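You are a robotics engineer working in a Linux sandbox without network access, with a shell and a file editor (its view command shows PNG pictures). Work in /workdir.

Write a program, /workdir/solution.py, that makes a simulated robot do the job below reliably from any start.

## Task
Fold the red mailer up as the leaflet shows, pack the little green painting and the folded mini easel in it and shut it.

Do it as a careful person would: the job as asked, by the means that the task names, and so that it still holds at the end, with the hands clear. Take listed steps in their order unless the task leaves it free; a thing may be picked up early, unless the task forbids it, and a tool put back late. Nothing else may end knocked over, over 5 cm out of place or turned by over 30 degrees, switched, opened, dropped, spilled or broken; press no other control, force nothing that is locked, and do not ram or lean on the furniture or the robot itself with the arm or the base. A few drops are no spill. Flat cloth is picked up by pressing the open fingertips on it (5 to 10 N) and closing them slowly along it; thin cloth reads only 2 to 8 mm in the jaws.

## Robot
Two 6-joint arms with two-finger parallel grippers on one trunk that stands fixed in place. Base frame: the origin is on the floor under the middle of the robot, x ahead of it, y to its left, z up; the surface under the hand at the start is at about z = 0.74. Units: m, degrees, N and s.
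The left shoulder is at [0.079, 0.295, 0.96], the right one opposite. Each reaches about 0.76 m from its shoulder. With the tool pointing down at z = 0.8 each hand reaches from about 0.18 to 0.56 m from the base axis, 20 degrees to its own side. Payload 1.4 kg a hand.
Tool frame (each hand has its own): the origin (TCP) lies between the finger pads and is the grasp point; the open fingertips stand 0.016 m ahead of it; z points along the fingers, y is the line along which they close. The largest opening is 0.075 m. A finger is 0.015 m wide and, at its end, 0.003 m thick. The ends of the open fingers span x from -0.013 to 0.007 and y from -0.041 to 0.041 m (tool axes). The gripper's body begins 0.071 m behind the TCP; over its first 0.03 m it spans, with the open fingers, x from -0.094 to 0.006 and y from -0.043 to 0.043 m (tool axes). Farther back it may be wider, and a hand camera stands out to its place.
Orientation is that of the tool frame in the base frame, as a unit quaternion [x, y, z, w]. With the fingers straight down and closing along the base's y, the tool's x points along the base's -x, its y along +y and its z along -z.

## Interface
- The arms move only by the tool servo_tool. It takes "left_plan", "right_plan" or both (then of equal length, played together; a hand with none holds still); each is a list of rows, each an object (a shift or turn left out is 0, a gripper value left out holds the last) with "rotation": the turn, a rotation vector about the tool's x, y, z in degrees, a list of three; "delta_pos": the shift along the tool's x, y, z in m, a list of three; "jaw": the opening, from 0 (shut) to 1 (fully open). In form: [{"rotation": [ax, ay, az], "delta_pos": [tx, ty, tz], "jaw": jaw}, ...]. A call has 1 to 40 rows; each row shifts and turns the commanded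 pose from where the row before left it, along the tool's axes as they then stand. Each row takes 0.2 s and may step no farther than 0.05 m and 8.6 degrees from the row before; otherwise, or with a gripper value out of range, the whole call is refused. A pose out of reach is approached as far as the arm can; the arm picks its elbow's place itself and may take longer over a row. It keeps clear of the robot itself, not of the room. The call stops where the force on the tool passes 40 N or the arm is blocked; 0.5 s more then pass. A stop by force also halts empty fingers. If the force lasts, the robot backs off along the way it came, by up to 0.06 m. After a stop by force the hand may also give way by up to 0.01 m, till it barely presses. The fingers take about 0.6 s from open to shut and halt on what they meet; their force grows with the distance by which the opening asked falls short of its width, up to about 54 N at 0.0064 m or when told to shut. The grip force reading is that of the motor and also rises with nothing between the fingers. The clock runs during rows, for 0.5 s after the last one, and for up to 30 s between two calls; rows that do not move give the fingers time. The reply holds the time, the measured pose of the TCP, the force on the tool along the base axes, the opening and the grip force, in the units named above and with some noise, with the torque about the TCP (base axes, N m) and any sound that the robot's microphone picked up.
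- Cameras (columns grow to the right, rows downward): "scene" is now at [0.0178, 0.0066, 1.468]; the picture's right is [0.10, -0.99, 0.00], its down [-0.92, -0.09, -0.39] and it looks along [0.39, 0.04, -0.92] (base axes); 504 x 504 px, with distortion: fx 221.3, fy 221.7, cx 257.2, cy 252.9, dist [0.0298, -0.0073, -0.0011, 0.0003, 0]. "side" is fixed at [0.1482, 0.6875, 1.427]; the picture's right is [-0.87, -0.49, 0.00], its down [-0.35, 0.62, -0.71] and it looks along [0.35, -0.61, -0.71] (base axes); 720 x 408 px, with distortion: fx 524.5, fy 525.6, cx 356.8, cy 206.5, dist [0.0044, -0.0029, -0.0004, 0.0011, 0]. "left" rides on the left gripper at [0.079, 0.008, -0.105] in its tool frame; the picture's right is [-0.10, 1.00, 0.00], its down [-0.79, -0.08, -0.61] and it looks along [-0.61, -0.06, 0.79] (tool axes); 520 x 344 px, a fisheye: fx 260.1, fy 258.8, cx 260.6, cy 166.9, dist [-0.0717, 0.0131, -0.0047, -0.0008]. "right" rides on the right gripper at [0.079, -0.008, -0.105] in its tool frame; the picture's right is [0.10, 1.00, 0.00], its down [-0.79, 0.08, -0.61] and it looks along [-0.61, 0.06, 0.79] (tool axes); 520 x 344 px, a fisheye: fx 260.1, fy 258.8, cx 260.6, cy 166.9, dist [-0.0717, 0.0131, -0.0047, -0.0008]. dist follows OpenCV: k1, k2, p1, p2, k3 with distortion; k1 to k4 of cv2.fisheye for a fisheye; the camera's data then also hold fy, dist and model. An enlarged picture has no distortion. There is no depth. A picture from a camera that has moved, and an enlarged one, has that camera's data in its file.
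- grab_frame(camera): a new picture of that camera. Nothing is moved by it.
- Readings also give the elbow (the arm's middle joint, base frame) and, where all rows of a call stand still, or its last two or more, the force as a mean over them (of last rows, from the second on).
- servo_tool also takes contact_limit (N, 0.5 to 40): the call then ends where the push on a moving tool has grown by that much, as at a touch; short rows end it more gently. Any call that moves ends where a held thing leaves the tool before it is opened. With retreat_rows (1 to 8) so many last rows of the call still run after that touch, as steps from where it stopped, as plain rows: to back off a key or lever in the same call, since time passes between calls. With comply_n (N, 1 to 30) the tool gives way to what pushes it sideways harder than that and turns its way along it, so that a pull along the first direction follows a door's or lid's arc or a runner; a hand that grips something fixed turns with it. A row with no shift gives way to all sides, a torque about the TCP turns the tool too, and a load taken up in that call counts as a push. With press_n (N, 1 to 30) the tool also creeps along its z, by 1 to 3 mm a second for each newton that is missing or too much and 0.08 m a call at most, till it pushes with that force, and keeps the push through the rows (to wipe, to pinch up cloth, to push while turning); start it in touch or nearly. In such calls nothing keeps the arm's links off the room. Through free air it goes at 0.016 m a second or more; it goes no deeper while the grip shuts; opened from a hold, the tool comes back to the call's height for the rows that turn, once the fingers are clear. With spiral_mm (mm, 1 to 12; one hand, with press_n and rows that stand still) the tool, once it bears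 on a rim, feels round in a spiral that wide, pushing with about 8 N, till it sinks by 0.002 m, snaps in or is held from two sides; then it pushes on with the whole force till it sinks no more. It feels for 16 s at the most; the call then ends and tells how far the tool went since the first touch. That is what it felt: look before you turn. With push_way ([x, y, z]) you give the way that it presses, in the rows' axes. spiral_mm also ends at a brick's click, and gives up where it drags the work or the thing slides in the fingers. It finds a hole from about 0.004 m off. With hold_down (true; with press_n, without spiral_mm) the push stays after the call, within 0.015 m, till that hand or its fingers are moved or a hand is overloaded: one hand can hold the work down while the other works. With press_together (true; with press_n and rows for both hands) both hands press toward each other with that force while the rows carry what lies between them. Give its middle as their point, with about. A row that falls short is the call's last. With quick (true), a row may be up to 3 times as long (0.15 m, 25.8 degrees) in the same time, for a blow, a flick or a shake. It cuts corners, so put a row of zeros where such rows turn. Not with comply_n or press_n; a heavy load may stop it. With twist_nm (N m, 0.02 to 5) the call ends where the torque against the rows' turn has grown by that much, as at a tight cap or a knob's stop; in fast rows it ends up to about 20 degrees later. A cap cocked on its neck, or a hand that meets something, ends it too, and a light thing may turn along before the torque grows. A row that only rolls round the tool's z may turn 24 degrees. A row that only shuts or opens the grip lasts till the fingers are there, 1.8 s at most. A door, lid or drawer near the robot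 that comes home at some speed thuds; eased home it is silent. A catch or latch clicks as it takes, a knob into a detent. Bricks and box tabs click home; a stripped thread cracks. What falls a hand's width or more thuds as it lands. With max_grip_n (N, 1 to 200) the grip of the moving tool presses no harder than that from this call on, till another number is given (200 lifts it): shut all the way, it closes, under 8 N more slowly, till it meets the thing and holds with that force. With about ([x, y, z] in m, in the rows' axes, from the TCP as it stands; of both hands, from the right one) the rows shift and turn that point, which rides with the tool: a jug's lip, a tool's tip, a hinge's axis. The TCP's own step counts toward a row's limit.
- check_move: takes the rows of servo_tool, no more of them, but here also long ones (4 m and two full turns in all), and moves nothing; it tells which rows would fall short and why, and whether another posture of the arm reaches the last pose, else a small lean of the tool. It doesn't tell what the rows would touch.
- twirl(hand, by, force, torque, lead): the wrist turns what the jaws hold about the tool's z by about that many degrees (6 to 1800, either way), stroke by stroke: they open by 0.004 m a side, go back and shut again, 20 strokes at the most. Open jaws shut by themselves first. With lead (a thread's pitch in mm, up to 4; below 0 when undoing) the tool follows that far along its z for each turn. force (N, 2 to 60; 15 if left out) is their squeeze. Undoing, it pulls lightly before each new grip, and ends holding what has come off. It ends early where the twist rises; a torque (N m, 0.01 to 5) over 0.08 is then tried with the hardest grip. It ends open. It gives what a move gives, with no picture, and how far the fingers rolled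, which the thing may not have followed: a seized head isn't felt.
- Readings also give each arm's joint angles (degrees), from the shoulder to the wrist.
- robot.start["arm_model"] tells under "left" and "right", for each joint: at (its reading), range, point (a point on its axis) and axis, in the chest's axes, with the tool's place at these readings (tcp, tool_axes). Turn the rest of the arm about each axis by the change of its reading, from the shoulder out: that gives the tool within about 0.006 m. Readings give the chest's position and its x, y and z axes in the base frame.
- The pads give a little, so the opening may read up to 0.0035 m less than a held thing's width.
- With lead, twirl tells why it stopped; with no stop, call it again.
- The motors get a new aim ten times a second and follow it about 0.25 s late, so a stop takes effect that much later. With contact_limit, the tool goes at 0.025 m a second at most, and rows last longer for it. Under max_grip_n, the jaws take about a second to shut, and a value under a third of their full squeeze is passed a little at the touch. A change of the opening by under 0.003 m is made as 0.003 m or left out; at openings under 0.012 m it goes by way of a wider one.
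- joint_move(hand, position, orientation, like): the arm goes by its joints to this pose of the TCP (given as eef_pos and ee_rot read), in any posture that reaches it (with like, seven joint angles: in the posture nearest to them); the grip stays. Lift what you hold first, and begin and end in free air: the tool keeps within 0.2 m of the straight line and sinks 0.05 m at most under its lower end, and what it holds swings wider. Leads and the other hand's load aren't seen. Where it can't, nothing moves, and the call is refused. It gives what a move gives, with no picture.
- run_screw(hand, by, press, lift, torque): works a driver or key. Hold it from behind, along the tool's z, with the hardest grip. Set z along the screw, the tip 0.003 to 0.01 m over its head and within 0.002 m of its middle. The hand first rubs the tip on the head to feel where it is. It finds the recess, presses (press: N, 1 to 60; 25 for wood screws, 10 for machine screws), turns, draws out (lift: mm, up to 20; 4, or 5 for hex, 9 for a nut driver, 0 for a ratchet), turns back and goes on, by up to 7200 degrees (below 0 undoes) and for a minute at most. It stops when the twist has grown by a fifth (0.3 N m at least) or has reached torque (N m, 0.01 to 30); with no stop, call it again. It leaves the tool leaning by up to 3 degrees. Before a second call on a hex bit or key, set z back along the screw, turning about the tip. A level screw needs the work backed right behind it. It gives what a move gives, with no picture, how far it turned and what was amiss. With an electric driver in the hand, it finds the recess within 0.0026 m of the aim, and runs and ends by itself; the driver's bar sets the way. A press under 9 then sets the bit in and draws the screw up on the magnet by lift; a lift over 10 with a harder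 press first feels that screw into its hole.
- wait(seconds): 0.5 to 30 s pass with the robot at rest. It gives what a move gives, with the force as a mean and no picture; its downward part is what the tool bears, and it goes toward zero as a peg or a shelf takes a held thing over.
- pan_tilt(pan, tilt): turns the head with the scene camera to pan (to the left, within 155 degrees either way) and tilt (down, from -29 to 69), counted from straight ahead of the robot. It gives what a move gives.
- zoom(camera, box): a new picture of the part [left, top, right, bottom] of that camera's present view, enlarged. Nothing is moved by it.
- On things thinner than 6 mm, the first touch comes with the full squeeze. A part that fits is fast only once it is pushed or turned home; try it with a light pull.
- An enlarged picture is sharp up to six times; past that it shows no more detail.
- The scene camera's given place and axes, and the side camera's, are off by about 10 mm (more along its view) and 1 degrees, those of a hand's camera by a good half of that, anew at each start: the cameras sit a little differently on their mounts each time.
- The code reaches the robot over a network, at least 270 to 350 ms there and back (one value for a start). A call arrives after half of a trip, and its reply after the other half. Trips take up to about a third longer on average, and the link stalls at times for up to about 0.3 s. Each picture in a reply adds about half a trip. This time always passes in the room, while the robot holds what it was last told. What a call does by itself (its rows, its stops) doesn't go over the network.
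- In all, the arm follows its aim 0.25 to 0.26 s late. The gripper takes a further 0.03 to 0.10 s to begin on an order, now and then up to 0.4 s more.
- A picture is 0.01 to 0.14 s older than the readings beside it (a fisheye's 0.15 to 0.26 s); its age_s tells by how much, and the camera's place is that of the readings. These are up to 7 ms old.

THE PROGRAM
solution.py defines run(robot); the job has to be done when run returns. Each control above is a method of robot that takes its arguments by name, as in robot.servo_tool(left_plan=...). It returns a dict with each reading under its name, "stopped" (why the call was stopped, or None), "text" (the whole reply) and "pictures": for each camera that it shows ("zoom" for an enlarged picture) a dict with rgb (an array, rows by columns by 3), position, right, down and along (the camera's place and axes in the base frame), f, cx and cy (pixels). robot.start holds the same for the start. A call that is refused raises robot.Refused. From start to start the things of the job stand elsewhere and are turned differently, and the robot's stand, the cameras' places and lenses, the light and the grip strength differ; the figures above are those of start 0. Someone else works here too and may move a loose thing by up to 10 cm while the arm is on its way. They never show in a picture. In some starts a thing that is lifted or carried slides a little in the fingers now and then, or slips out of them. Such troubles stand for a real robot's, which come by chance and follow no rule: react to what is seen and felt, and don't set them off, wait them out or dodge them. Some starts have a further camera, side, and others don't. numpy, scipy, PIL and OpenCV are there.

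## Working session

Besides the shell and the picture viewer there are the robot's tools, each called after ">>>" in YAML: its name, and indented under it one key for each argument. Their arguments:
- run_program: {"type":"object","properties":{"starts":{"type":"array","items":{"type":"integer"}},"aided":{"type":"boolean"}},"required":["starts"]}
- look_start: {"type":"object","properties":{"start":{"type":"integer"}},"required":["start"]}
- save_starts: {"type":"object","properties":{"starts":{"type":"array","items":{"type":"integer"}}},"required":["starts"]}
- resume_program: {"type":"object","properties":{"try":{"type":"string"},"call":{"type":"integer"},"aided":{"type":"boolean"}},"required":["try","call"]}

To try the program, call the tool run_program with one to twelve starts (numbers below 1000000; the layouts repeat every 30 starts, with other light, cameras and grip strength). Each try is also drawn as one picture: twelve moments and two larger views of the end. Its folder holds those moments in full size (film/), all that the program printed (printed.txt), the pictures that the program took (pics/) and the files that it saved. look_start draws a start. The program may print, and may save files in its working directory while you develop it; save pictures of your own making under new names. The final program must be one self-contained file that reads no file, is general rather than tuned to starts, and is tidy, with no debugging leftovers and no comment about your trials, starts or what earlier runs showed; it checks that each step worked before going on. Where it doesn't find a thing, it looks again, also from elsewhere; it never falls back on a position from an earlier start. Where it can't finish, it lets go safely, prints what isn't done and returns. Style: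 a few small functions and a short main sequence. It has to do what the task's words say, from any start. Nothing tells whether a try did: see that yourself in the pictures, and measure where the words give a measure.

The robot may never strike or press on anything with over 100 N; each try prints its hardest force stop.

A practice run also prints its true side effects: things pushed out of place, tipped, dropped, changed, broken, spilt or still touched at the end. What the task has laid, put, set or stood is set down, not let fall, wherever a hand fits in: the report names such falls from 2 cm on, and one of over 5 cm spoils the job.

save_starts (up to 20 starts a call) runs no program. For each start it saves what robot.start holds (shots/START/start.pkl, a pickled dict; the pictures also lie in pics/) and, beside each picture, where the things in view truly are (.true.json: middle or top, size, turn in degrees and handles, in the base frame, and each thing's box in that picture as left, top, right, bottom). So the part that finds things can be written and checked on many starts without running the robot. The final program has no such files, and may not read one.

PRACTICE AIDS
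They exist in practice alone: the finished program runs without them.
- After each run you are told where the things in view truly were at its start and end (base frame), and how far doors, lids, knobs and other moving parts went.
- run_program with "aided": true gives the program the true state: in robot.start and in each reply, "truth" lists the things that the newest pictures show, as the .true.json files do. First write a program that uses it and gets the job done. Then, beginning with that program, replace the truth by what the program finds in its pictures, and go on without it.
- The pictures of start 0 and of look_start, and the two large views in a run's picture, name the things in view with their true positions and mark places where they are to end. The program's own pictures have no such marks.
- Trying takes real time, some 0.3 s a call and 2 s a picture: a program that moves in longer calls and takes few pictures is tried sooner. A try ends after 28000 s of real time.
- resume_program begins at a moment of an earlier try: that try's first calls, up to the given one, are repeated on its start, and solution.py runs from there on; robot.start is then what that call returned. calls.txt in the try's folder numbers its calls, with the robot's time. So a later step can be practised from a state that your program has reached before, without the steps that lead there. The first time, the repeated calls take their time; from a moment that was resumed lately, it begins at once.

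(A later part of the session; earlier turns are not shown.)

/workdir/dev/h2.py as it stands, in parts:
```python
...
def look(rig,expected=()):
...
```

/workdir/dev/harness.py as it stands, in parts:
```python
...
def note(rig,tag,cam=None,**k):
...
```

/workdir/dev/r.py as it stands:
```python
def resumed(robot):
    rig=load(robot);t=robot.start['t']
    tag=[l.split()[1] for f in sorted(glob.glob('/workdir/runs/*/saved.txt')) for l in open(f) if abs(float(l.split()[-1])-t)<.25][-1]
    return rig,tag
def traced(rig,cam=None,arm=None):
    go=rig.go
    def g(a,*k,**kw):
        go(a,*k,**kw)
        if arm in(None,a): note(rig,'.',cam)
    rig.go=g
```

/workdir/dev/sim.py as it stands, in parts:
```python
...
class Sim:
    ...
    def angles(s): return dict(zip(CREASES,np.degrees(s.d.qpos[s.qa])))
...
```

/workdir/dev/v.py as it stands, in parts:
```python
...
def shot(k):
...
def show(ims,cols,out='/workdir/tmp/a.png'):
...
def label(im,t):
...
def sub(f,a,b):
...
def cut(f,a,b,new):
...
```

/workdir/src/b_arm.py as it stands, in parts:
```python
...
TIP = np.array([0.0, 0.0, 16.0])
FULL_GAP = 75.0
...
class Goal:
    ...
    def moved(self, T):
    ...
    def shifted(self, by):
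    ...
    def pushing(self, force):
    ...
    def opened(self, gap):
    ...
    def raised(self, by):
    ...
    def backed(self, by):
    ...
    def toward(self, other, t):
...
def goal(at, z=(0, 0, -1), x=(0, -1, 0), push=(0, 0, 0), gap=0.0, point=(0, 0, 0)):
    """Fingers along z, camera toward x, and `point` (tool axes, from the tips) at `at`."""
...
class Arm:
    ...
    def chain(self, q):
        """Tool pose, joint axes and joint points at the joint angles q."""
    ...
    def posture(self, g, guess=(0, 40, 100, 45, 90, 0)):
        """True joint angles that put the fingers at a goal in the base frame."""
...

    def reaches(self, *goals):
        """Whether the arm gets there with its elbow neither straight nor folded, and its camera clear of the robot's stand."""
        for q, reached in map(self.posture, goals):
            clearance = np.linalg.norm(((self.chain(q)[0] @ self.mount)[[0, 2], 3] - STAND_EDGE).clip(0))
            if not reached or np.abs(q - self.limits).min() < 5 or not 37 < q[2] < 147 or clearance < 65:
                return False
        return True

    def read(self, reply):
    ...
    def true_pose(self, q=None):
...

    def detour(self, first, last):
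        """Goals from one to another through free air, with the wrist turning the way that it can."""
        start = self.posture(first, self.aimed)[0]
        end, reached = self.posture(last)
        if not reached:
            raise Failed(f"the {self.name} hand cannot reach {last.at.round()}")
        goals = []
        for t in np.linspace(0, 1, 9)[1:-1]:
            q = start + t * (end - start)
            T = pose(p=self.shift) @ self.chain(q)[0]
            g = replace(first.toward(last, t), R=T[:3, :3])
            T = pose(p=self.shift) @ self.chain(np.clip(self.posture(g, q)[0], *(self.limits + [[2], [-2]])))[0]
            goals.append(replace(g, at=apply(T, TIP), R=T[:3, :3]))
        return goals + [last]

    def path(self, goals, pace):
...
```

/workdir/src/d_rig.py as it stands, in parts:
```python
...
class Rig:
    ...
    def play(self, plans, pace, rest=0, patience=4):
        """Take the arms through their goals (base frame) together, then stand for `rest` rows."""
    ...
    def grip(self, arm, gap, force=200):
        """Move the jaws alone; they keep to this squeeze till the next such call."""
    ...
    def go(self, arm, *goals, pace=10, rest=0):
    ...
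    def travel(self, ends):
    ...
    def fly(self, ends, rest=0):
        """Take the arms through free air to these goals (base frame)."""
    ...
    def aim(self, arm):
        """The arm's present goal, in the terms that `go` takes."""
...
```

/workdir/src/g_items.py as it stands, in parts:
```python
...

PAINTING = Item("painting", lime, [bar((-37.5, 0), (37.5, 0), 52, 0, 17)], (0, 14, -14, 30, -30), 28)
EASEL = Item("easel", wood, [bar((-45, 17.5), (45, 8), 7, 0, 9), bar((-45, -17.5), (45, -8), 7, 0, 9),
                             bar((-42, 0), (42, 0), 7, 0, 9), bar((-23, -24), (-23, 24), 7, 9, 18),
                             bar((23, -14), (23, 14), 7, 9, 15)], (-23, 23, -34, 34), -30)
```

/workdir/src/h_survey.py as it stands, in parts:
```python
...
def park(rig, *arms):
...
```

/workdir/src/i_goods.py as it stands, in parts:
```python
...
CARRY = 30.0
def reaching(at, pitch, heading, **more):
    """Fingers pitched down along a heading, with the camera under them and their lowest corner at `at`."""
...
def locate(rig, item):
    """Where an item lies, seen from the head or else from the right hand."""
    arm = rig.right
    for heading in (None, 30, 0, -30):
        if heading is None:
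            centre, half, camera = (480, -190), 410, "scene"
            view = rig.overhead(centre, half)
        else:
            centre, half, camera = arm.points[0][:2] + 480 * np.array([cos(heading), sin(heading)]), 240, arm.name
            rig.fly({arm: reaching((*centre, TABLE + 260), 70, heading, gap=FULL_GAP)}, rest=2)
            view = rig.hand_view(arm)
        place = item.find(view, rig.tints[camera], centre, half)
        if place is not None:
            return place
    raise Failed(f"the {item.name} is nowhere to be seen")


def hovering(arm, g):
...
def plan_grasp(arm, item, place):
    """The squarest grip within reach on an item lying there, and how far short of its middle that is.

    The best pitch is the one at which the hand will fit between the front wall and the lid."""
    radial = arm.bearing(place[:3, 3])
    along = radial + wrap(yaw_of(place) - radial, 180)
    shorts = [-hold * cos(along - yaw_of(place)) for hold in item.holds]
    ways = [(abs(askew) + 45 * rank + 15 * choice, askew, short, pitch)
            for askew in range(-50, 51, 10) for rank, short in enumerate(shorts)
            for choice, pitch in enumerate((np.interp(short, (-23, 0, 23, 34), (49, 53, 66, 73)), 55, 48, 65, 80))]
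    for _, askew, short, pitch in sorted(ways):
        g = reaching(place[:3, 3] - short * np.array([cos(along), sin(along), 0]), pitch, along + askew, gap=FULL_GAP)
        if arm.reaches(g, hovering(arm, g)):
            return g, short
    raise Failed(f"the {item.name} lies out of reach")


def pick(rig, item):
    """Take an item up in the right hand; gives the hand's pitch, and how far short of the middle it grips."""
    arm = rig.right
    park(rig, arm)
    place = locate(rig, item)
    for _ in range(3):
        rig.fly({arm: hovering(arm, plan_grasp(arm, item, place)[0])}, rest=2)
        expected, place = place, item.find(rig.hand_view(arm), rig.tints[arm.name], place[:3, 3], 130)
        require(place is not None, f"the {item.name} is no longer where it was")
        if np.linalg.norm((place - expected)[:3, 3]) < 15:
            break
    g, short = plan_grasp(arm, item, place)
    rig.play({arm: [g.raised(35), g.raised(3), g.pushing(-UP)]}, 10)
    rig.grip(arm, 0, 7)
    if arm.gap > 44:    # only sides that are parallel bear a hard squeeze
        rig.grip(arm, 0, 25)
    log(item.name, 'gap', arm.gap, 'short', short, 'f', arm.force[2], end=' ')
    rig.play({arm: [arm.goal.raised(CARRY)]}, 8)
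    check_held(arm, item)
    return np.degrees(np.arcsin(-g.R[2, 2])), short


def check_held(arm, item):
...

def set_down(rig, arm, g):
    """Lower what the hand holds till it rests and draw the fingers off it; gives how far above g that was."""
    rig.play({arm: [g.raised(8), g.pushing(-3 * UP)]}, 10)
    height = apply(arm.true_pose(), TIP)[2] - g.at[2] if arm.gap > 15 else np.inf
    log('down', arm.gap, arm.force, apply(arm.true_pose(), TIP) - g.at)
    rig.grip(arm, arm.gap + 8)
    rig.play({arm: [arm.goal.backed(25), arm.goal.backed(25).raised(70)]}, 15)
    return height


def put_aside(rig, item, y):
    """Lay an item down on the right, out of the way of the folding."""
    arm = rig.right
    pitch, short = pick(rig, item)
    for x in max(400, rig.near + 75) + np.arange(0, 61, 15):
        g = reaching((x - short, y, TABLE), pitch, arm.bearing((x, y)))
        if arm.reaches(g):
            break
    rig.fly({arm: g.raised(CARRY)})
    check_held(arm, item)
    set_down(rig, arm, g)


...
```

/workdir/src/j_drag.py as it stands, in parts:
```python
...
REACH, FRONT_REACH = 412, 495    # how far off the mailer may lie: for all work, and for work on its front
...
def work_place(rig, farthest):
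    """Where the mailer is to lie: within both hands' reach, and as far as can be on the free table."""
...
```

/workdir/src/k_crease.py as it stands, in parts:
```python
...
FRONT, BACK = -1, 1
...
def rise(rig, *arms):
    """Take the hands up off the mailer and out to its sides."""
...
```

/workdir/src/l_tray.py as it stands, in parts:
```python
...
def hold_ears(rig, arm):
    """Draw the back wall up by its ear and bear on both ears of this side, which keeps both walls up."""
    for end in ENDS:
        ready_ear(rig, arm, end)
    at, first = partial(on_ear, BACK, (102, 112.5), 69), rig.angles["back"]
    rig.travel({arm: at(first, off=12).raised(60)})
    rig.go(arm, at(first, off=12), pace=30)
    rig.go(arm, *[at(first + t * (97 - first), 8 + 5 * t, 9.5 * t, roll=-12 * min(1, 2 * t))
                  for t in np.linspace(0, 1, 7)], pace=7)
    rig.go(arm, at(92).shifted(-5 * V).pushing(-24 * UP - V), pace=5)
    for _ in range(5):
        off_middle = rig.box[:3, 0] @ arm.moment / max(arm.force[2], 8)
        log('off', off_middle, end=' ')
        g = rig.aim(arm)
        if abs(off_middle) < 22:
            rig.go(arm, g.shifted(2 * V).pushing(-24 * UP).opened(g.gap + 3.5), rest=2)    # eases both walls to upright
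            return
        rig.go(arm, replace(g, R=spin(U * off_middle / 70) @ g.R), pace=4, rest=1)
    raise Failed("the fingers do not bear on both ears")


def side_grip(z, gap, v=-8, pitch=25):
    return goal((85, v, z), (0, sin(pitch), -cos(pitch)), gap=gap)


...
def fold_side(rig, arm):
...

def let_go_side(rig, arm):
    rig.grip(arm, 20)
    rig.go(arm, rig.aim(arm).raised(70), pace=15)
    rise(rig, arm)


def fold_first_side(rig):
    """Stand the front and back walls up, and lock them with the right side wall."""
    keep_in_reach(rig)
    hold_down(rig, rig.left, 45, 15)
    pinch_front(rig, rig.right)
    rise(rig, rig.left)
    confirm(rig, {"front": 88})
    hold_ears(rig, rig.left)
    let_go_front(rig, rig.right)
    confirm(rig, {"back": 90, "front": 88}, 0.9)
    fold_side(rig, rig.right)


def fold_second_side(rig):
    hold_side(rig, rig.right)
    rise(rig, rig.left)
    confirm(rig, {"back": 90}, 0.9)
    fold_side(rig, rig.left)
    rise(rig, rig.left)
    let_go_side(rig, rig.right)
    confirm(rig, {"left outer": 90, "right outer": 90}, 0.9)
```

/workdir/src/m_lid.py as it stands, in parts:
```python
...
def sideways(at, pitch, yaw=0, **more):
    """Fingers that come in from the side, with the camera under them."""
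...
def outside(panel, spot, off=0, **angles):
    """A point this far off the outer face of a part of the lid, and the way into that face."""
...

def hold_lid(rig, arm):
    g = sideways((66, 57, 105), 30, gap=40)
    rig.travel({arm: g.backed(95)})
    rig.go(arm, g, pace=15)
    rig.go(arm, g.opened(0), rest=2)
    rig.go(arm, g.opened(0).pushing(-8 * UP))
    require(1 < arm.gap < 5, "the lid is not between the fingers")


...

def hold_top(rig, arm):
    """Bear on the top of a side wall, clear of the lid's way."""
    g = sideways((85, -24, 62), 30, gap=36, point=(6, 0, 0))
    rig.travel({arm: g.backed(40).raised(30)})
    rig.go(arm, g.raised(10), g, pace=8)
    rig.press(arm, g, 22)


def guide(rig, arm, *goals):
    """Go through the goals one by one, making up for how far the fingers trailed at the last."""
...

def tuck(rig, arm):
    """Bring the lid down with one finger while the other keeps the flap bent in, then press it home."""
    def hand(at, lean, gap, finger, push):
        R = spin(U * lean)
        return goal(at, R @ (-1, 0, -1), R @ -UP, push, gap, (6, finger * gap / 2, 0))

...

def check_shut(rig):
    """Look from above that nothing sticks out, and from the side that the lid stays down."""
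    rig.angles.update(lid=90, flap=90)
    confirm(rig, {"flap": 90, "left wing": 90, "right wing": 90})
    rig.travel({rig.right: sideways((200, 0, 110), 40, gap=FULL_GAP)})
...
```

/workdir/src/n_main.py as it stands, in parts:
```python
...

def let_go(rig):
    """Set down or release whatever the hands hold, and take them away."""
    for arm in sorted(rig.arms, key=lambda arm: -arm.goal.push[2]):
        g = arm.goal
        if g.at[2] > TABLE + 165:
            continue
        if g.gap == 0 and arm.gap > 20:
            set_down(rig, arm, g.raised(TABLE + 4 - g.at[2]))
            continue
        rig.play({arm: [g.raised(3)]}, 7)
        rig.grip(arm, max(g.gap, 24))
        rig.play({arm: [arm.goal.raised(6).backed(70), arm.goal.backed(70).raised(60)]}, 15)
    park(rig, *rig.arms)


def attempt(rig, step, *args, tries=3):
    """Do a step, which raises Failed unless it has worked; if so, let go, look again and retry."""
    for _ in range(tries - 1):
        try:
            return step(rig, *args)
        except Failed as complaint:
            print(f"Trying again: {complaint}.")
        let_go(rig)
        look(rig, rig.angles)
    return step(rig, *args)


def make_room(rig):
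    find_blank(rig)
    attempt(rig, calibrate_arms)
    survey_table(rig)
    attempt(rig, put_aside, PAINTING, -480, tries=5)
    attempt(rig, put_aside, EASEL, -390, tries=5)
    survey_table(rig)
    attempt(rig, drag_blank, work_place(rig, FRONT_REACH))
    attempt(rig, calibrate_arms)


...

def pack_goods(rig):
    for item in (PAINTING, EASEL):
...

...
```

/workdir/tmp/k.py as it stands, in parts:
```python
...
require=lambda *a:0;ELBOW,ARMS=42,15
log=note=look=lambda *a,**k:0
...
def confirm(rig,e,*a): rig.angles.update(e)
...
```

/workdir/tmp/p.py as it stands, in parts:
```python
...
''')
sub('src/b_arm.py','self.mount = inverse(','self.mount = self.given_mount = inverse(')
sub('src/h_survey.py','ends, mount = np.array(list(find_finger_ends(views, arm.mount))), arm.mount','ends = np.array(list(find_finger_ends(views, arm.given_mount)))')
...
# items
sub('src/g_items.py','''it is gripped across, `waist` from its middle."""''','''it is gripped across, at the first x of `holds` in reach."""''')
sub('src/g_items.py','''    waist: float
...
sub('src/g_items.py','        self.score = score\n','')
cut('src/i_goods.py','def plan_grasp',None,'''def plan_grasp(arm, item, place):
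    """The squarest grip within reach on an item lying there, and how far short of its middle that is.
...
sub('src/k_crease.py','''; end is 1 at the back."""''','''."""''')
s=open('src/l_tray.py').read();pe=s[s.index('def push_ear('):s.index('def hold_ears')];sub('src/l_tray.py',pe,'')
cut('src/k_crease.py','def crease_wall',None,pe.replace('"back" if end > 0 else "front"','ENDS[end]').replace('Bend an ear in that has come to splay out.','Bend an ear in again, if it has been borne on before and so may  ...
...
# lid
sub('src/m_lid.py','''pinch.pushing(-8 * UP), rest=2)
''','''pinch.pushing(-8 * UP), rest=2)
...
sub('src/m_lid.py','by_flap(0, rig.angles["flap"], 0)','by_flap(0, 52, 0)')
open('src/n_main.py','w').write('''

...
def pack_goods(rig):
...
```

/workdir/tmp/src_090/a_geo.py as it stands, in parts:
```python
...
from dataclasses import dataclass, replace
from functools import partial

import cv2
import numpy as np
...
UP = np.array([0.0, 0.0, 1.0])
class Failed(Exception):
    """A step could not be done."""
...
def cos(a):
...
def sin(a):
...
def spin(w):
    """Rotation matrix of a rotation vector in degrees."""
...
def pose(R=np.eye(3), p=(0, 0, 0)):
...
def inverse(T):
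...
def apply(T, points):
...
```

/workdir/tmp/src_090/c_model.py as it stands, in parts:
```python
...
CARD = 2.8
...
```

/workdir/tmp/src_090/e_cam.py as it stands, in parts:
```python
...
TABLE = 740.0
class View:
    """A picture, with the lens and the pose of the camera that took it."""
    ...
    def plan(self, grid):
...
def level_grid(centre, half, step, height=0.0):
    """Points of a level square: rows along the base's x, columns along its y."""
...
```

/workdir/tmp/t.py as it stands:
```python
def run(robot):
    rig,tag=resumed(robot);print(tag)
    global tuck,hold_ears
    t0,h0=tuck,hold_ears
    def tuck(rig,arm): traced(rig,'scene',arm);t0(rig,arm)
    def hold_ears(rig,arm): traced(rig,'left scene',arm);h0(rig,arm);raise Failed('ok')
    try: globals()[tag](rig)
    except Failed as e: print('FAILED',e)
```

```bash
cd /workdir && python3 - <<'E'
exec(open('/workdir/dev/v.py').read())
ims=[]
for k in (1,4,6,7,16,17,18,23,24,28,29,14):
    st,T=shot(k);v=View(st['pictures'].get('side') or st['pictures']['scene']);im=v.plan(level_grid((450,380),220,2))[::-1,::-1].copy()
    for y in (265,315,365): cv2.line(im,((600-y)//2,0),((600-y)//2,220),(255,255,0))
    ims.append(label(im,k))
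show(ims,6)
E
cat > tmp/x.py <<'E'
exec(open('/workdir/dev/v.py').read())
cut('src/l_tray.py','    at, first = partial(on_ear, BACK','def side_grip','''    at, first = partial(on_ear, BACK, (104, 112.5), 74), rig.angles["back"]
    rig.travel({arm: at(first, off=12).raised(60)})
    rig.go(arm, at(first, off=12), pace=30)
    rig.go(arm, *[at(first + t * (97 - first), 8 + 7 * t, 9.5 * t, roll=-12 * min(1, 2 * t)).shifted(-4 * t * U)
                  for t in np.linspace(0, 1, 7)], pace=7)
    for roll in np.arange(-8, 5, 1.5):    # lower the free finger till it takes its share on the front ear
        rig.go(arm, at(91, roll=roll).shifted(-3 * U).pushing(-24 * UP + min(0, roll + 2) / 2 * V), pace=5)
        log('off', rig.box[:3, 0] @ arm.moment / max(arm.force[2], 8), end=' ')
        if rig.box[:3, 0] @ arm.moment < 5 * arm.force[2]:
            return
    raise Failed("the fingers do not bear on both ears")


''')
cut('src/m_lid.py','def hold_lid','def hold_top','''def pinch_lid(rig, arm):
    """Hold the upright lid by its edge, with the wing still flat."""
    g = sideways((66, 57, 105), 30, gap=40)
    rig.travel({arm: g.backed(95)})
    rig.go(arm, g, pace=15)
    rig.go(arm, g.opened(0), rest=2)
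    rig.go(arm, g.opened(0).pushing(-8 * UP))
    require(1 < arm.gap < 5, "the lid is not between the fingers")


def pinch_wing(rig, arm):
    """Fold a wing flat on the lid with one finger, and end pinching both with the other behind."""
    def at(angle, off=1):
        point, inward = outside("right wing", (np.interp(angle, (90, 170), (116, 106)), 167), off, wing=angle)
        gap = min(62, 66 - point[1]) if angle > 90 else 56
        return sideways(point, 26, push=3 * inward * (angle < 130 and off == 1), gap=gap, point=(0, gap / 2 + 1, 0))

    first, pinch = rig.angles[arm.name + " wing"], sideways((56, 54, 102), 25)
    rig.travel({arm: at(first, 18).backed(35)})
    rig.go(arm, at(first, 18), *map(at, np.arange(150, first - 15, -15)[::-1]), pinch, pinch.pushing(-8 * UP), rest=2)
    require(4 < arm.gap < 9, f"the {arm.name} wing is not folded onto the lid")
    rig.angles[arm.name + " wing"] = 172


def let_go_lid(rig, arm):
    rig.grip(arm, 20)
    rig.go(arm, rig.aim(arm).raised(0), sideways((64, 30, 105), 25, gap=FULL_GAP), pace=12)
    rig.go(arm, sideways((150, 30, 140), 30, gap=FULL_GAP), pace=20)
    rig.angles[arm.name + " wing"] = min(rig.angles[arm.name + " wing"], 103)


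''')
cut('src/m_lid.py','def tuck','def check_shut','''def lid_hand(at, lean, gap, finger, push):
    R = spin(U * lean)
    return goal(at, R @ (-1, 0, -1), R @ -UP, push, gap, (6, finger * gap / 2, 0))


def by_flap(flap, force, off=0):
    point, inward = outside("flap", (-15, 264), off, flap=flap)
    return lid_hand(point, np.interp(flap, (60, 116), (5, -12)), 58, 1, force * inward)


def by_both(lid):
    """One finger on the lid, and the other keeping the flap bent in."""
    low, in_flap = outside("flap", (-15, 259), lid=lid, flap=116)
    high, in_lid = outside("lid", (-15, np.interp(lid, (5, 60), (200, 185))), lid=lid)
    span = high - low
    return lid_hand(high, np.degrees(np.arctan2(span[2], span[1])), np.linalg.norm(span), -1, 4 * in_flap + 3 * in_lid)


def by_lid(lid, force):
    point, inward = outside("lid", (-15, 185), lid=lid)
    return lid_hand(point, -8, 62, -1, force * inward)


def fold_flap(rig, arm):
    first = by_flap(rig.angles["flap"], 0, 20)
    rig.travel({arm: first.shifted(130 * U)})
    rig.go(arm, first, pace=30)
    rig.go(arm, *[by_flap(a, 5) for a in np.linspace(rig.angles["flap"], 116, 10)])
    guide(rig, arm, by_both(0), by_both(0))


def tuck(rig, arm):
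    """Bring the lid down with the flap bent in behind the front wall, and press it home."""
    other = rig.other(arm)
    guide(rig, arm, *map(by_both, (5, 17, 30, 42, 52, 60, 69)))
    rig.go(arm, by_lid(71, 6), pace=6)
    rig.go(other, rig.aim(other).raised(4), rig.aim(other).raised(4).backed(40), pace=8)
    rig.go(arm, by_lid(90, 15), pace=6)
    rise(rig, arm)
    rise(rig, other)


def shut_lid(rig):
    left, right = rig.left, rig.right
    rise(rig, left, right)
    look(rig)
    if rig.angles["left wing"] < 45:
        pinch_lid(rig, left)
        pinch_wing(rig, right)
        let_go_lid(rig, left)
        look(rig)
        pinch_wing(rig, left)
        let_go_lid(rig, right)
    else:
        pinch_wing(rig, left)
    look(rig)
    fold_flap(rig, right)
    let_go_lid(rig, left)
    note(rig, 'handed', 'scene')
    hold_top(rig, left)
    tuck(rig, right)
    check_shut(rig)


''')
E
python3 tmp/x.py; python3 tmp/k.py "[(395,10,-91),(420,10,-91),(395,-50,-91),(420,-50,-91),(395,-50,-97)]"
```

```text
fold_first_side the fingers do not bear on both ears
(395, 10, -91) 
fold_first_side the fingers do not bear on both ears
(420, 10, -91) shut_lid.relbow=-1(-17,105,213)
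fold_first_side the fingers do not bear on both ears
let_go the right hand cannot reach [ 391. -304.  958.]
(395, -50, -91) 
fold_first_side the fingers do not bear on both ears
let_go the right hand cannot reach [ 416. -304.  944.]
(420, -50, -91) 
fold_first_side the fingers do not bear on both ears
(395, -50, -97) let_go.rJ5=-1(254,0,219)
```

View /workdir/tmp/a.png

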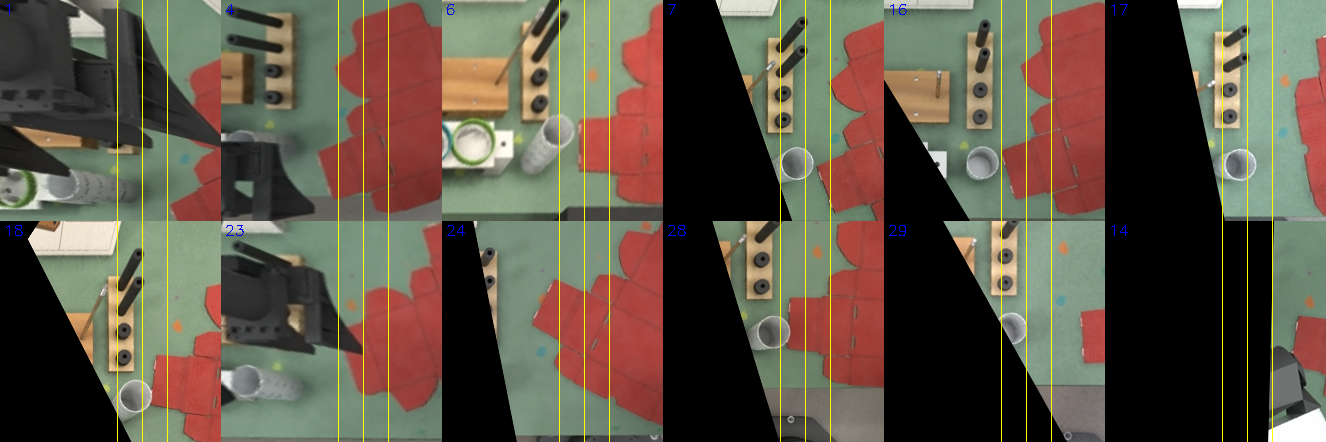

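```bash
cd /workdir && head -24 runs/092_start40/printed.txt | cut -c1-150; python3 dev/mont.py 5 312 $(ls runs/092_start40/pics/*.png | tail -15)
```

```text
painting gap 51.8 short -0.0 f 6.4 down 51.8 [-4.6  3.  13.6] [-4.6  2.6 -2.3]
easel gap 24.5 short 23.0 f 4.7 down 24.5 [-3.4  1.4 10.9] [-7.   2.4 -1.7]
l8:147 r8:29 #8 crease_ear 1 1 y0  rfe=91  | g 0 0 f 15 33
#9 crease_ear -1 0 y0  lfe=90  | g 0 0 f 31 12
l8:69 l8:13 l10:12 #14 crease_ear 3 7 y-0  rbe=90  | g 0 0 f 21 27
#15 crease_ear -3 6 y0  lbe=90  | g 0 0 f 27 17
#16 curl_side 0 -0 y-0  ri=12  | g 0 0 f 11 29
#17 curl_side -1 0 y0  li=12  | g 0 0 f 28 12
#18 crease_wall 1 -3 y-2  back=34  | g 0 0 f 12 28
   >> stopped in row 10 (left hand): the force on the tool passed its limit at 40 N (the readings are from after the stop); the commanded pose is now 
#19 crease_wall 1 3 y2    | g 0 0 f 3 29
Trying again: the mailer's front panel is not folded.
#20 attempt -0 -0 y-0  rbe=96  | g 75 75 f 1 1
l8:24    >> stopped in row 13 (left hand): the force on the tool passed its limit at 40 N (the readings are from after the stop); the commanded pose i
#23 crease_wall 2 5 y3    | g 0 0 f 4 27
Trying again: the mailer's front panel is not folded.
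#24 attempt 0 0 y-0    | g 74 74 f 1 2
#25 crease_wall 1 2 y1  front=35  rbe:104/91 | g 0 0 f 7 29
   >> stopped in row 9 (right hand): the held thing left the tool; the commanded pose is now the measured onet: 768.7
#26 fold_first_side 1 2 y1  front=86  rbe:104/91 | g 2 0 f 13 29
off -46.67 off -6.73 #27 fold_first_side -1 1 y0  back=76 rbe=98 lbe=97  lbe:97/80 back:76/73 | g 12 73 f 12 22
Trying again: the mailer's back panel is not folded.
#28 attempt 1 -10 y3  front=51 back=41 lid=4 flap=19 rw=41 lfe=10 lbe=80 lw=16 lt=6  lfe:10/74 | g 75 73 f 2 2
#29 fold_first_side 1 -1 y0  front=88 rw=27  lfe:7/74 | g 2 0 f 10 28
```

View /workdir/tmp/a.png

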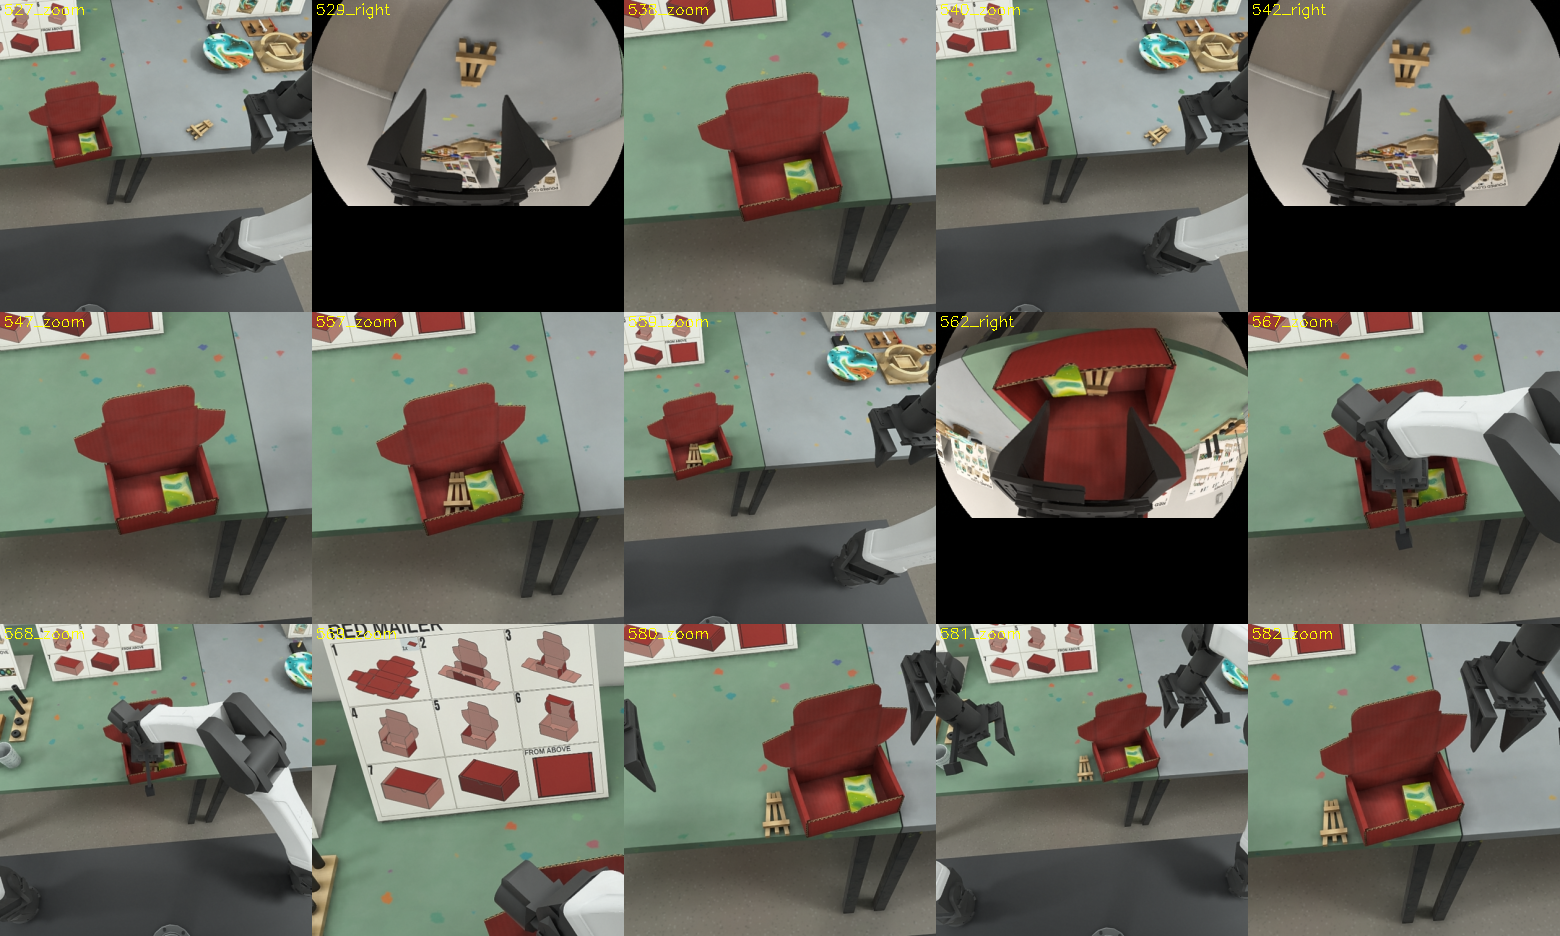

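```bash
cd /workdir && cat dev/kin.py; cat > tmp/x.py <<'E'
exec(open('/workdir/dev/v.py').read())
sub('src/b_arm.py','def reaches(self, *goals):','def reaches(self, *goals, bend=37):')
sub('src/b_arm.py','not 37 < q[2] < 147','not bend < q[2] < 147')
sub('src/b_arm.py','''            T = pose(p=self.shift) @ self.chain(q)[0]
            g = replace(first.toward(last, t), R=T[:3, :3])
            T = pose(p=self.shift) @ self.chain(np.clip(self.posture(g, q)[0], *(self.limits + [[2], [-2]])))[0]
            goals.append(replace(g, at=apply(T, TIP), R=T[:3, :3]))
        return goals + [last]
''','''            goals.append(self.nearest(replace(first.toward(last, t), R=self.chain(q)[0][:3, :3]), q))
        return goals + [last]
''')
sub('src/b_arm.py','''    def detour(self''','''    def nearest(self, g, guess):
        """The goal itself, or the nearest to it that the arm can reach."""
        T = pose(p=self.shift) @ self.chain(np.clip(self.posture(g, guess)[0], *(self.limits + [[2], [-2]])))[0]
        return replace(g, at=apply(T, TIP), R=T[:3, :3])

    def detour(self''')
cut('src/i_goods.py','    for _, askew, short, pitch in sorted','def pick','''    for bend, (_, askew, short, pitch) in product((37, 27, 15), sorted(ways)):
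        g = reaching(place[:3, 3] - short * np.array([cos(along), sin(along), 0]), pitch, along + askew, gap=FULL_GAP)
        if arm.reaches(g, hovering(arm, g), bend=bend):
            return g, short
    raise Failed(f"the {item.name} lies out of reach")


''')
sub('src/a_geo.py','from functools import partial\n','from functools import partial\nfrom itertools import product\n')
cut('src/i_goods.py','def pick','    for _ in range(3):','''def pick(rig, item, place):
    """Take an item up in the right hand; gives the hand's pitch, and how far short of the middle it grips."""
    arm = rig.right
''')
sub('src/i_goods.py','''    arm = rig.right
    for heading in (None''','''    arm = rig.right
    park(rig, arm)
    for heading in (None''')
sub('src/i_goods.py','''    pitch, short = pick(rig, item)
    for x''','''    pitch, short = pick(rig, item, locate(rig, item))
    for x''')
cut('src/i_goods.py','def set_down','def put_aside','''def set_down(rig, arm, g):
    """Lower what the hand holds till it rests, and draw the fingers off it."""
    rig.play({arm: [g.raised(24)]}, 15)
    g = g.shifted((g.at - apply(arm.true_pose(), TIP)) * [1, 1, 0])
    rig.play({arm: [g.raised(8), g.pushing(-1.5 * UP)]}, 10)
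    log('down', arm.gap, arm.force, apply(arm.true_pose(), TIP) - g.at)
    rig.grip(arm, arm.gap + 8)
    rig.play({arm: [arm.goal.backed(25), arm.goal.backed(25).raised(70)]}, 15)


''')
cut('src/i_goods.py','def pack',None,'''def is_packed(rig, item):
    place = locate(rig, item)
    look(rig)
    corners = apply(inverse(rig.box) @ place, np.vstack(item.bars))
    log('corners', corners.min(0), corners.max(0))
    return (np.abs(corners - 5 * V)[:, :2] < (69, 57)).all()


def pack(rig, item):
    arm, place = rig.right, locate(rig, item)
    pitch, short = pick(rig, item, place)

    def at(u, v, z):
        return reaching((u, min(v, 3 - short), z), pitch, 90).moved(rig.box)

    if apply(inverse(rig.box), place[:3, 3])[0] > 150:    # stay low as long as can be, in case it slips
        look(rig)
        rig.fly({arm: at(160, 10, CARRY)})
        check_held(arm, item)
        rig.play({arm: [at(135, 10, 80), at(item.berth, 10, 77)]}, 25)
    else:
        rig.play({arm: [arm.goal.raised(80 - CARRY)]}, 15)
        rig.fly({arm: at(item.berth, 10, 77)})
    check_held(arm, item)
    set_down(rig, arm, at(item.berth, 21, CARD))
    if item is PAINTING:    # nudge it on, farther than the gripping fingers had room for
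        rig.play({arm: [at(-14, 0, 80), at(-14, 8, 30), at(-14, 10, 7), at(6, 10, 7), at(-6, 8, 12), at(-6, 0, 90)]}, 12)
    require(is_packed(rig, item), f"the {item.name} does not lie in the mailer")
''')
sub('src/g_items.py','(0, 14, -14, 30, -30), 28)','(0, 14, -14, 30, -30), 24)')
sub('src/g_items.py','(-23, 23, -34, 34), -30)','(-23, 23, -34, 34), -27)')
cut('src/l_tray.py','def let_go_side','def fold_first','''def slide_tray(rig, arm, place):
    """Slide the tray over the table by the side wall that the hand holds."""
    held, rig.box = rig.aim(arm), place
    rig.go(arm, held.pushing(-2 * UP), pace=12)
    rig.go(arm, held)
    look(rig)


def let_go_side(rig, arm):
    rig.grip(arm, 20)
    rig.go(arm, rig.aim(arm).raised(70), pace=15)
    rise(rig, arm)


''')
sub('src/l_tray.py','''    confirm(rig, {"back": 90}, 0.9)
    fold_side(rig, rig.left)
    rise(rig, rig.left)
''','''    slide_tray(rig, rig.right, pose(p=(0, -105, 0)) @ work_place(rig, REACH))    # clear of what stands on the left
    fold_side(rig, rig.left)
    rise(rig, rig.left)
    slide_tray(rig, rig.right, work_place(rig, REACH))
''')
sub('src/l_tray.py','''    held, rig.box = rig.aim(arm), place
    rig.go(arm, held.pushing(-2 * UP), pace=12)
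''','''    held = rig.aim(arm)
    rig.go(arm, held.pushing(-2 * UP))
    rig.box = place
    rig.go(arm, held.pushing(-2 * UP), held, pace=12)
''')
sub('src/l_tray.py','''    rig.go(arm, held)
    look(rig)''','''    look(rig)''')
cut('src/n_main.py','def let_go','def make_room','''def let_go(rig):
    """Set down or release whatever the hands hold, and take them away."""
    for arm in sorted(rig.arms, key=lambda arm: -arm.goal.push[2]):
        g = arm.goal
        if g.gap == 0 and arm.gap > 20:
            set_down(rig, arm, g.raised(TABLE + 4 - g.at[2]))
        elif g.at[2] < TABLE + 100 or np.linalg.norm(g.push):
            rig.play({arm: [arm.nearest(g.raised(3), arm.aimed)]}, 7)
            rig.grip(arm, max(g.gap, 24))
            g = arm.goal.backed(70)
            rig.play({arm: [arm.nearest(g.raised(lift), arm.aimed) for lift in (6, 60)]}, 15)
    park(rig, *rig.arms)


def sprung_back(angles):
    """About where the creases that have been folded come to rest when they are let go."""
    rests = {"lid": 50, "flap": 55, "left wing": 103, "right wing": 103}
    if angles["right outer"] < 80:
        rests.update(front=50, back=38)
    return {name: min(angle, rests.get(name, 90)) for name, angle in angles.items() if angle > 8}


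def attempt(rig, step, *args, tries=4):
    """Do a step, which raises Failed unless it has worked; if so, let go, look again and retry."""
    for _ in range(tries - 1):
        try:
            return step(rig, *args)
        except Failed as complaint:
            print(f"Trying again: {complaint}.")
        let_go(rig)
        look(rig, sprung_back(rig.angles))
    return step(rig, *args)


''')
s=open('src/n_main.py').read().replace(', tries=5)',')').replace('tries=4','tries=5');open('src/n_main.py','w').write(s)
E
python3 tmp/x.py; python3 tmp/k.py "[(380,10,-91),(412,10,-91)]"; ./mk2 dev/h2.py dev/r.py tmp/t.py
```

```text
class Sim:
    """kinematics only: records margins of the commanded path"""
    class Refused(Exception): pass
    def __init__(s):
        s.start=pickle.load(open('/workdir/shots/14/start.pkl','rb'));s.M={};s.step=''
    def attach(s,rig):
        s.rig=rig;s.cmd={a.name:a.command for a in rig.arms};s.q={a.name:a.solve(a.command,a.aimed)[0] for a in rig.arms}
    def put(s,k,v,at=None):
        k=s.step,k
        if v<s.M.get(k,(1e9,))[0]: s.M[k]=v,at
    def reply(s):
        r={'stopped':None,'text':''}
        for a in s.rig.arms:
            q=a.aimed-a.offsets;T=a.chain(q)[0];h=a.name
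            r.update({h+'_eef_pos':T[:3,3]/1000,h+'_ee_rot':Rotation.from_matrix(T[:3,:3]).as_quat(),h+'_joint angles':np.insert(q,2,0),h+'_finger_gap':a.goal.gap/1000,h+'_force':np.zeros(3),h+'_moment':np.zeros(3)})
        return r
    def wait(s,**k): return s.reply()
    joint_move=wait
    def servo_tool(s,left_plan=None,right_plan=None,**k):
        t=np.linspace(0,1,9)[:,None];r=np.repeat([62,62,50,50],9);P=dict(left=left_plan,right=right_plan);at=None
        for i in range(len(left_plan or right_plan)):
            for a in s.rig.arms:
                h=a.name
                if not P[h] or 'rotation' not in P[h][i]: continue
                w=P[h][i];s.cmd[h]=s.cmd[h]@pose(spin(w['rotation']),np.array(w['delta_pos'])*1000);q0=s.q[h];q=s.q[h]=a.solve(s.cmd[h],s.q[h])[0]
                at=tuple(int(x) for x in apply(inverse(s.rig.box)@s.cmd[h],TIP));m=np.abs(q-a.limits).min(0)
                s.put(h[0]+'J%d'%(JOINTS[m.argmin()]+1),m.min()-4,at);s.put(h[0]+'elbow',q[2]-ELBOW,at)
                s.put(h[0]+'stand',np.linalg.norm(((s.cmd[h]@a.mount)[[0,2],3]-STAND_EDGE).clip(0))-75,at)
                s.put(h[0]+'row',min(8.3-np.linalg.norm(w['rotation']),49-1000*np.linalg.norm(w['delta_pos']),25-np.abs(q-q0).max()),at)
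            Q=[np.vstack([p[i]*(1-t)+p[i+1]*t for i in (1,2,3,4)]) for p in [a.chain(s.q[a.name])[2] for a in s.rig.arms]]
            s.put('arms',(np.linalg.norm(Q[0][:,None]-Q[1][None],axis=2)-r[:,None]-r[None]).min()-ARMS,at)
        return s.reply()
    def report(s,below=0): return ' '.join('%s.%s=%.0f%s'%(*k,v[0],str(v[1]).replace(' ','')) for k,v in s.M.items() if v[0]<below)
ELBOW,ARMS=37,5
fold_first_side the fingers do not bear on both ears
(380, 10, -91) 
fold_first_side the fingers do not bear on both ears
(412, 10, -91) 
```

```bash
cd /workdir && cat > tmp/x.py <<'E'
exec(open('/workdir/dev/v.py').read())
sub('src/l_tray.py','@ arm.moment < 5 *','@ arm.moment <= 5 *')
sub('src/m_lid.py','''    guide(rig, arm, by_both(0), by_both(0))''','''    rig.angles["flap"] = 116
    guide(rig, arm, by_both(0), by_both(0))''')
sub('src/m_lid.py','''    other = rig.other(arm)
    guide(rig, arm, *map(by_both, (5, 17, 30, 42, 52, 60, 69)))''','''    other = rig.other(arm)
    rig.angles.update(lid=90, flap=90)
    guide(rig, arm, *map(by_both, (5, 17, 30, 42, 52, 60, 69)))''')
sub('src/m_lid.py','''    rig.angles.update(lid=90, flap=90)
    confirm(''','''    confirm(''')
E
python3 tmp/x.py; python3 tmp/k.py "[(380,10,-91),(412,10,-91)]"; cat > tmp/t.py <<'E'
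def run(robot):
    rig,tag=resumed(robot);print(tag)
    global fold_flap,hold_ears
    t0,h0=fold_flap,hold_ears
    def fold_flap(rig,arm): traced(rig,'scene',arm);t0(rig,arm)
    def hold_ears(rig,arm): traced(rig,None,arm);h0(rig,arm);del rig.go
    try:
        globals()[tag](rig)
        if tag=='fold_first_side': fold_second_side(rig);pack_goods(rig)
    except Failed as e: print('FAILED',e)
E
./mk2 dev/h2.py dev/r.py tmp/t.py
```

```text
(380, 10, -91) 
(412, 10, -91) 
```

>>> resume_program:
  try: "092_start38"
  call: 466
  aided: true

```text
start 38: the program ran to its end; ended at 1214 s after 69 calls; force stops 0; side effects: none; picture: runs/095_start38/film.png
truly, at the start (base frame, m): red mailer middle [0.522, 0.159, 0.741], turned 149.0 degrees; little green painting middle [0.355, -0.166, 0.748], turned -46.0 degrees; red mailer inside top [0.52, 0.155, 0.743], turned 149.0 degrees; folded mini easel middle [0.646, -0.095, 0.749], turned 149.0 degrees; drain hopper middle [0.335, 0.64, 0.765], turned -90.0 degrees; catch beaker middle [0.335, 0.415, 0.775], turned -90.0 degrees; red mailer tuck flap middle [0.393, -0.057, 0.741], turned to -0.0 degrees (shut 90.0, open 0.0); thumb nut middle [0.431, 0.415, 0.757], turned -90.0 degrees; red mailer lid middle [0.435, 0.012, 0.741], turned to -0.0 degrees (shut 90.0, open 0.0); red mailer right lid wing middle [0.35, 0.062, 0.741], turned to 0.0 degrees (shut 90.0, open 0.0); thumb nut middle [0.483, 0.415, 0.757], turned -90.0 degrees; spacer tube middle [0.529, 0.415, 0.787], turned -90.0 degrees; red mailer left lid wing middle [0.519, -0.039, 0.741], turned to 0.0 degrees (shut 90.0, open 0.0); peg board middle [0.505, 0.415, 0.753], turned -90.0 degrees; spacer tube middle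 [0.579, 0.415, 0.787], turned -90.0 degrees; red mailer back wall middle [0.478, 0.085, 0.741], turned to -0.0 degrees (shut 90.0, open 0.0)
truly, at the end (base frame, m): red mailer middle [0.42, -0.011, 0.741], turned -93.0 degrees; little green painting middle [0.427, -0.05, 0.751], turned -98.0 degrees; red mailer inside top [0.424, -0.011, 0.743], turned -93.0 degrees; folded mini easel middle [0.424, 0.018, 0.752], turned 91.0 degrees; red mailer right wall top middle [0.416, -0.096, 0.801], turned to 89.1 degrees (shut 90.0, open 0.0); red mailer right outer wall middle [0.416, -0.099, 0.771], turned to 89.5 degrees (shut 90.0, open 0.0); red mailer right inner wall middle [0.416, -0.092, 0.772], turned to 90.2 degrees (shut 90.0, open 0.0); red mailer right front ear middle [0.384, -0.094, 0.77], turned to 89.5 degrees (shut 90.0, open 0.0); red mailer right lid wing middle [0.417, -0.083, 0.777], turned to 103.0 degrees (shut 90.0, open 0.0); red mailer left wall top middle [0.424, 0.074, 0.801], turned to 84.4 degrees (shut 90.0, open 0.0); red mailer lid middle [0.421, -0.011, 0.798], turned to 91.5 degrees (shut 90.0, open 0.0); red mailer left outer wall middle [0.424, 0.077, 0.771], turned to 89.6 degrees (shut 90.0, open 0.0); red mailer left front ear middle [0.392, 0.076, 0.77], turned to 89.5 degrees (shut 90.0, open 0.0); red mailer left inner wall middle [0.424, 0.07, 0.772], turned to 94.9 degrees (shut 90.0, open 0.0); red mailer left lid wing middle [0.424, 0.061, 0.777], turned to 103.2 degrees (shut 90.0, open 0.0); red mailer left back ear middle [0.455, 0.073, 0.769], turned to 89.5 degrees (shut 90.0, open 0.0)
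truly, parts that move: red mailer tuck flap turns from 90 (shut) to 0 (open) degrees: -0 at the start, -0 to 115.7 on the way, 88 at the end; red mailer lid turns from 90 (shut) to 0 (open) degrees: -0 at the start, -0.1 to 91.5 on the way, 91.5 at the end; red mailer right lid wing turns from 90 (shut) to 0 (open) degrees: 0 at the start, 0 to 172 on the way, 103 at the end; red mailer left lid wing turns from 90 (shut) to 0 (open) degrees: 0 at the start, 0 to 172 on the way, 103.2 at the end; red mailer back wall turns from 90 (shut) to 0 (open) degrees: -0 at the start, -0 to 91.3 on the way, 90.9 at the end; red mailer left wall top turns from 90 (shut) to 0 (open) degrees: 84.4 at the start, 84.4 to 84.4 on the way, 84.4 at the end; red mailer left inner wall turns from 90 (shut) to 0 (open) degrees: 94.8 at the start, 94.8 to 94.9 on the way, 94.9 at the end; red mailer left outer wall turns from 90 (shut) to 0 (open) degrees: 89.5 at the start, 89.5 to 89.6 on the way, 89.6 at the end
shut_lid
#33 shut_lid -2 -1 y-1    lfe:103/90 | g 56 3 f 2 3
#34 shut_lid -5 1 y-1    ERR -2 2 y0 t2 | g 5 75 f 17 10
#35 shut_lid 1 3 y1    ERR -1 2 y0 t2 lfe:102/90 | g 74 4 f 14 15
   . front=90 back=90 rw=103 rt=89 lfe=90 lbe=90 lw=172 lo=90 lt=84 li=95 | R[-4 2 3] f[2 -4 -1] g57.5 L[-3 -1 2] f[4 0 12] g4.5
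   . lid=4 flap=111 | R[-7 4 3] f[0 -4 4] g57.7 L[-3 -2 2] f[5 -1 12] g4.5
   .  | R[-4 0 2] f[1 -3 2] g34.3 L[-3 1 2] f[2 -3 12] g4.5
   . flap=108 | R[-7 -1 5] f[-2 4 5] g34.4 L[-4 0 2] f[4 -2 12] g4.5
   handed lw=104 | R[-6 -3 5] f[-1 1 3] g34.3 L[-2 3 0] f[0 -3 0] g74.5
   . back=91 lid=8 | R[-2 -7 1] f[-1 3 4] g34.3 L[24 -11 -33] f[1 0 1] g35.5
   . lid=17 flap=116 | R[-3 -7 1] f[-1 1 5] g34.2 L[24 -11 -33] f[0 0 0] g35.5
   . lid=26 | R[-4 -5 3] f[-1 0 6] g37.6 L[24 -11 -33] f[-1 0 0] g35.5
   . lid=39 | R[-6 -1 4] f[-1 0 4] g38.0 L[24 -12 -33] f[1 -1 2] g35.5
   . lid=51 | R[-4 5 4] f[-1 3 2] g40.5 L[24 -12 -34] f[0 -1 1] g35.5
   . lid=60 flap=111 | R[-3 8 5] f[-2 2 0] g40.6 L[24 -12 -34] f[1 0 0] g35.5
   . lid=71 | R[1 6 2] f[1 0 4] g40.5 L[24 -12 -34] f[0 -1 0] g35.5
   . flap=102 | R[0 3 -2] f[2 -2 3] g62.2 L[24 -12 -34] f[1 0 0] g35.5
   . lid=92 flap=88 rfe=90 | R[6 -3 -6] f[4 -3 18] g61.8 L[-1 0 -1] f[0 1 -2] g35.5
#36 check_shut 13 3 y0  rfe=98 rbe=96 rw=90 lbe=96 lw=90  rw:90/103 lfe:102/90 lw:90/103 | g 62 36 f 19 13
   . ro=90 ri=90 | R[-1 0 -1] f[0 0 1] g74.2 L[-1 -1 0] f[0 -3 0] g35.5
lid 107.17
```

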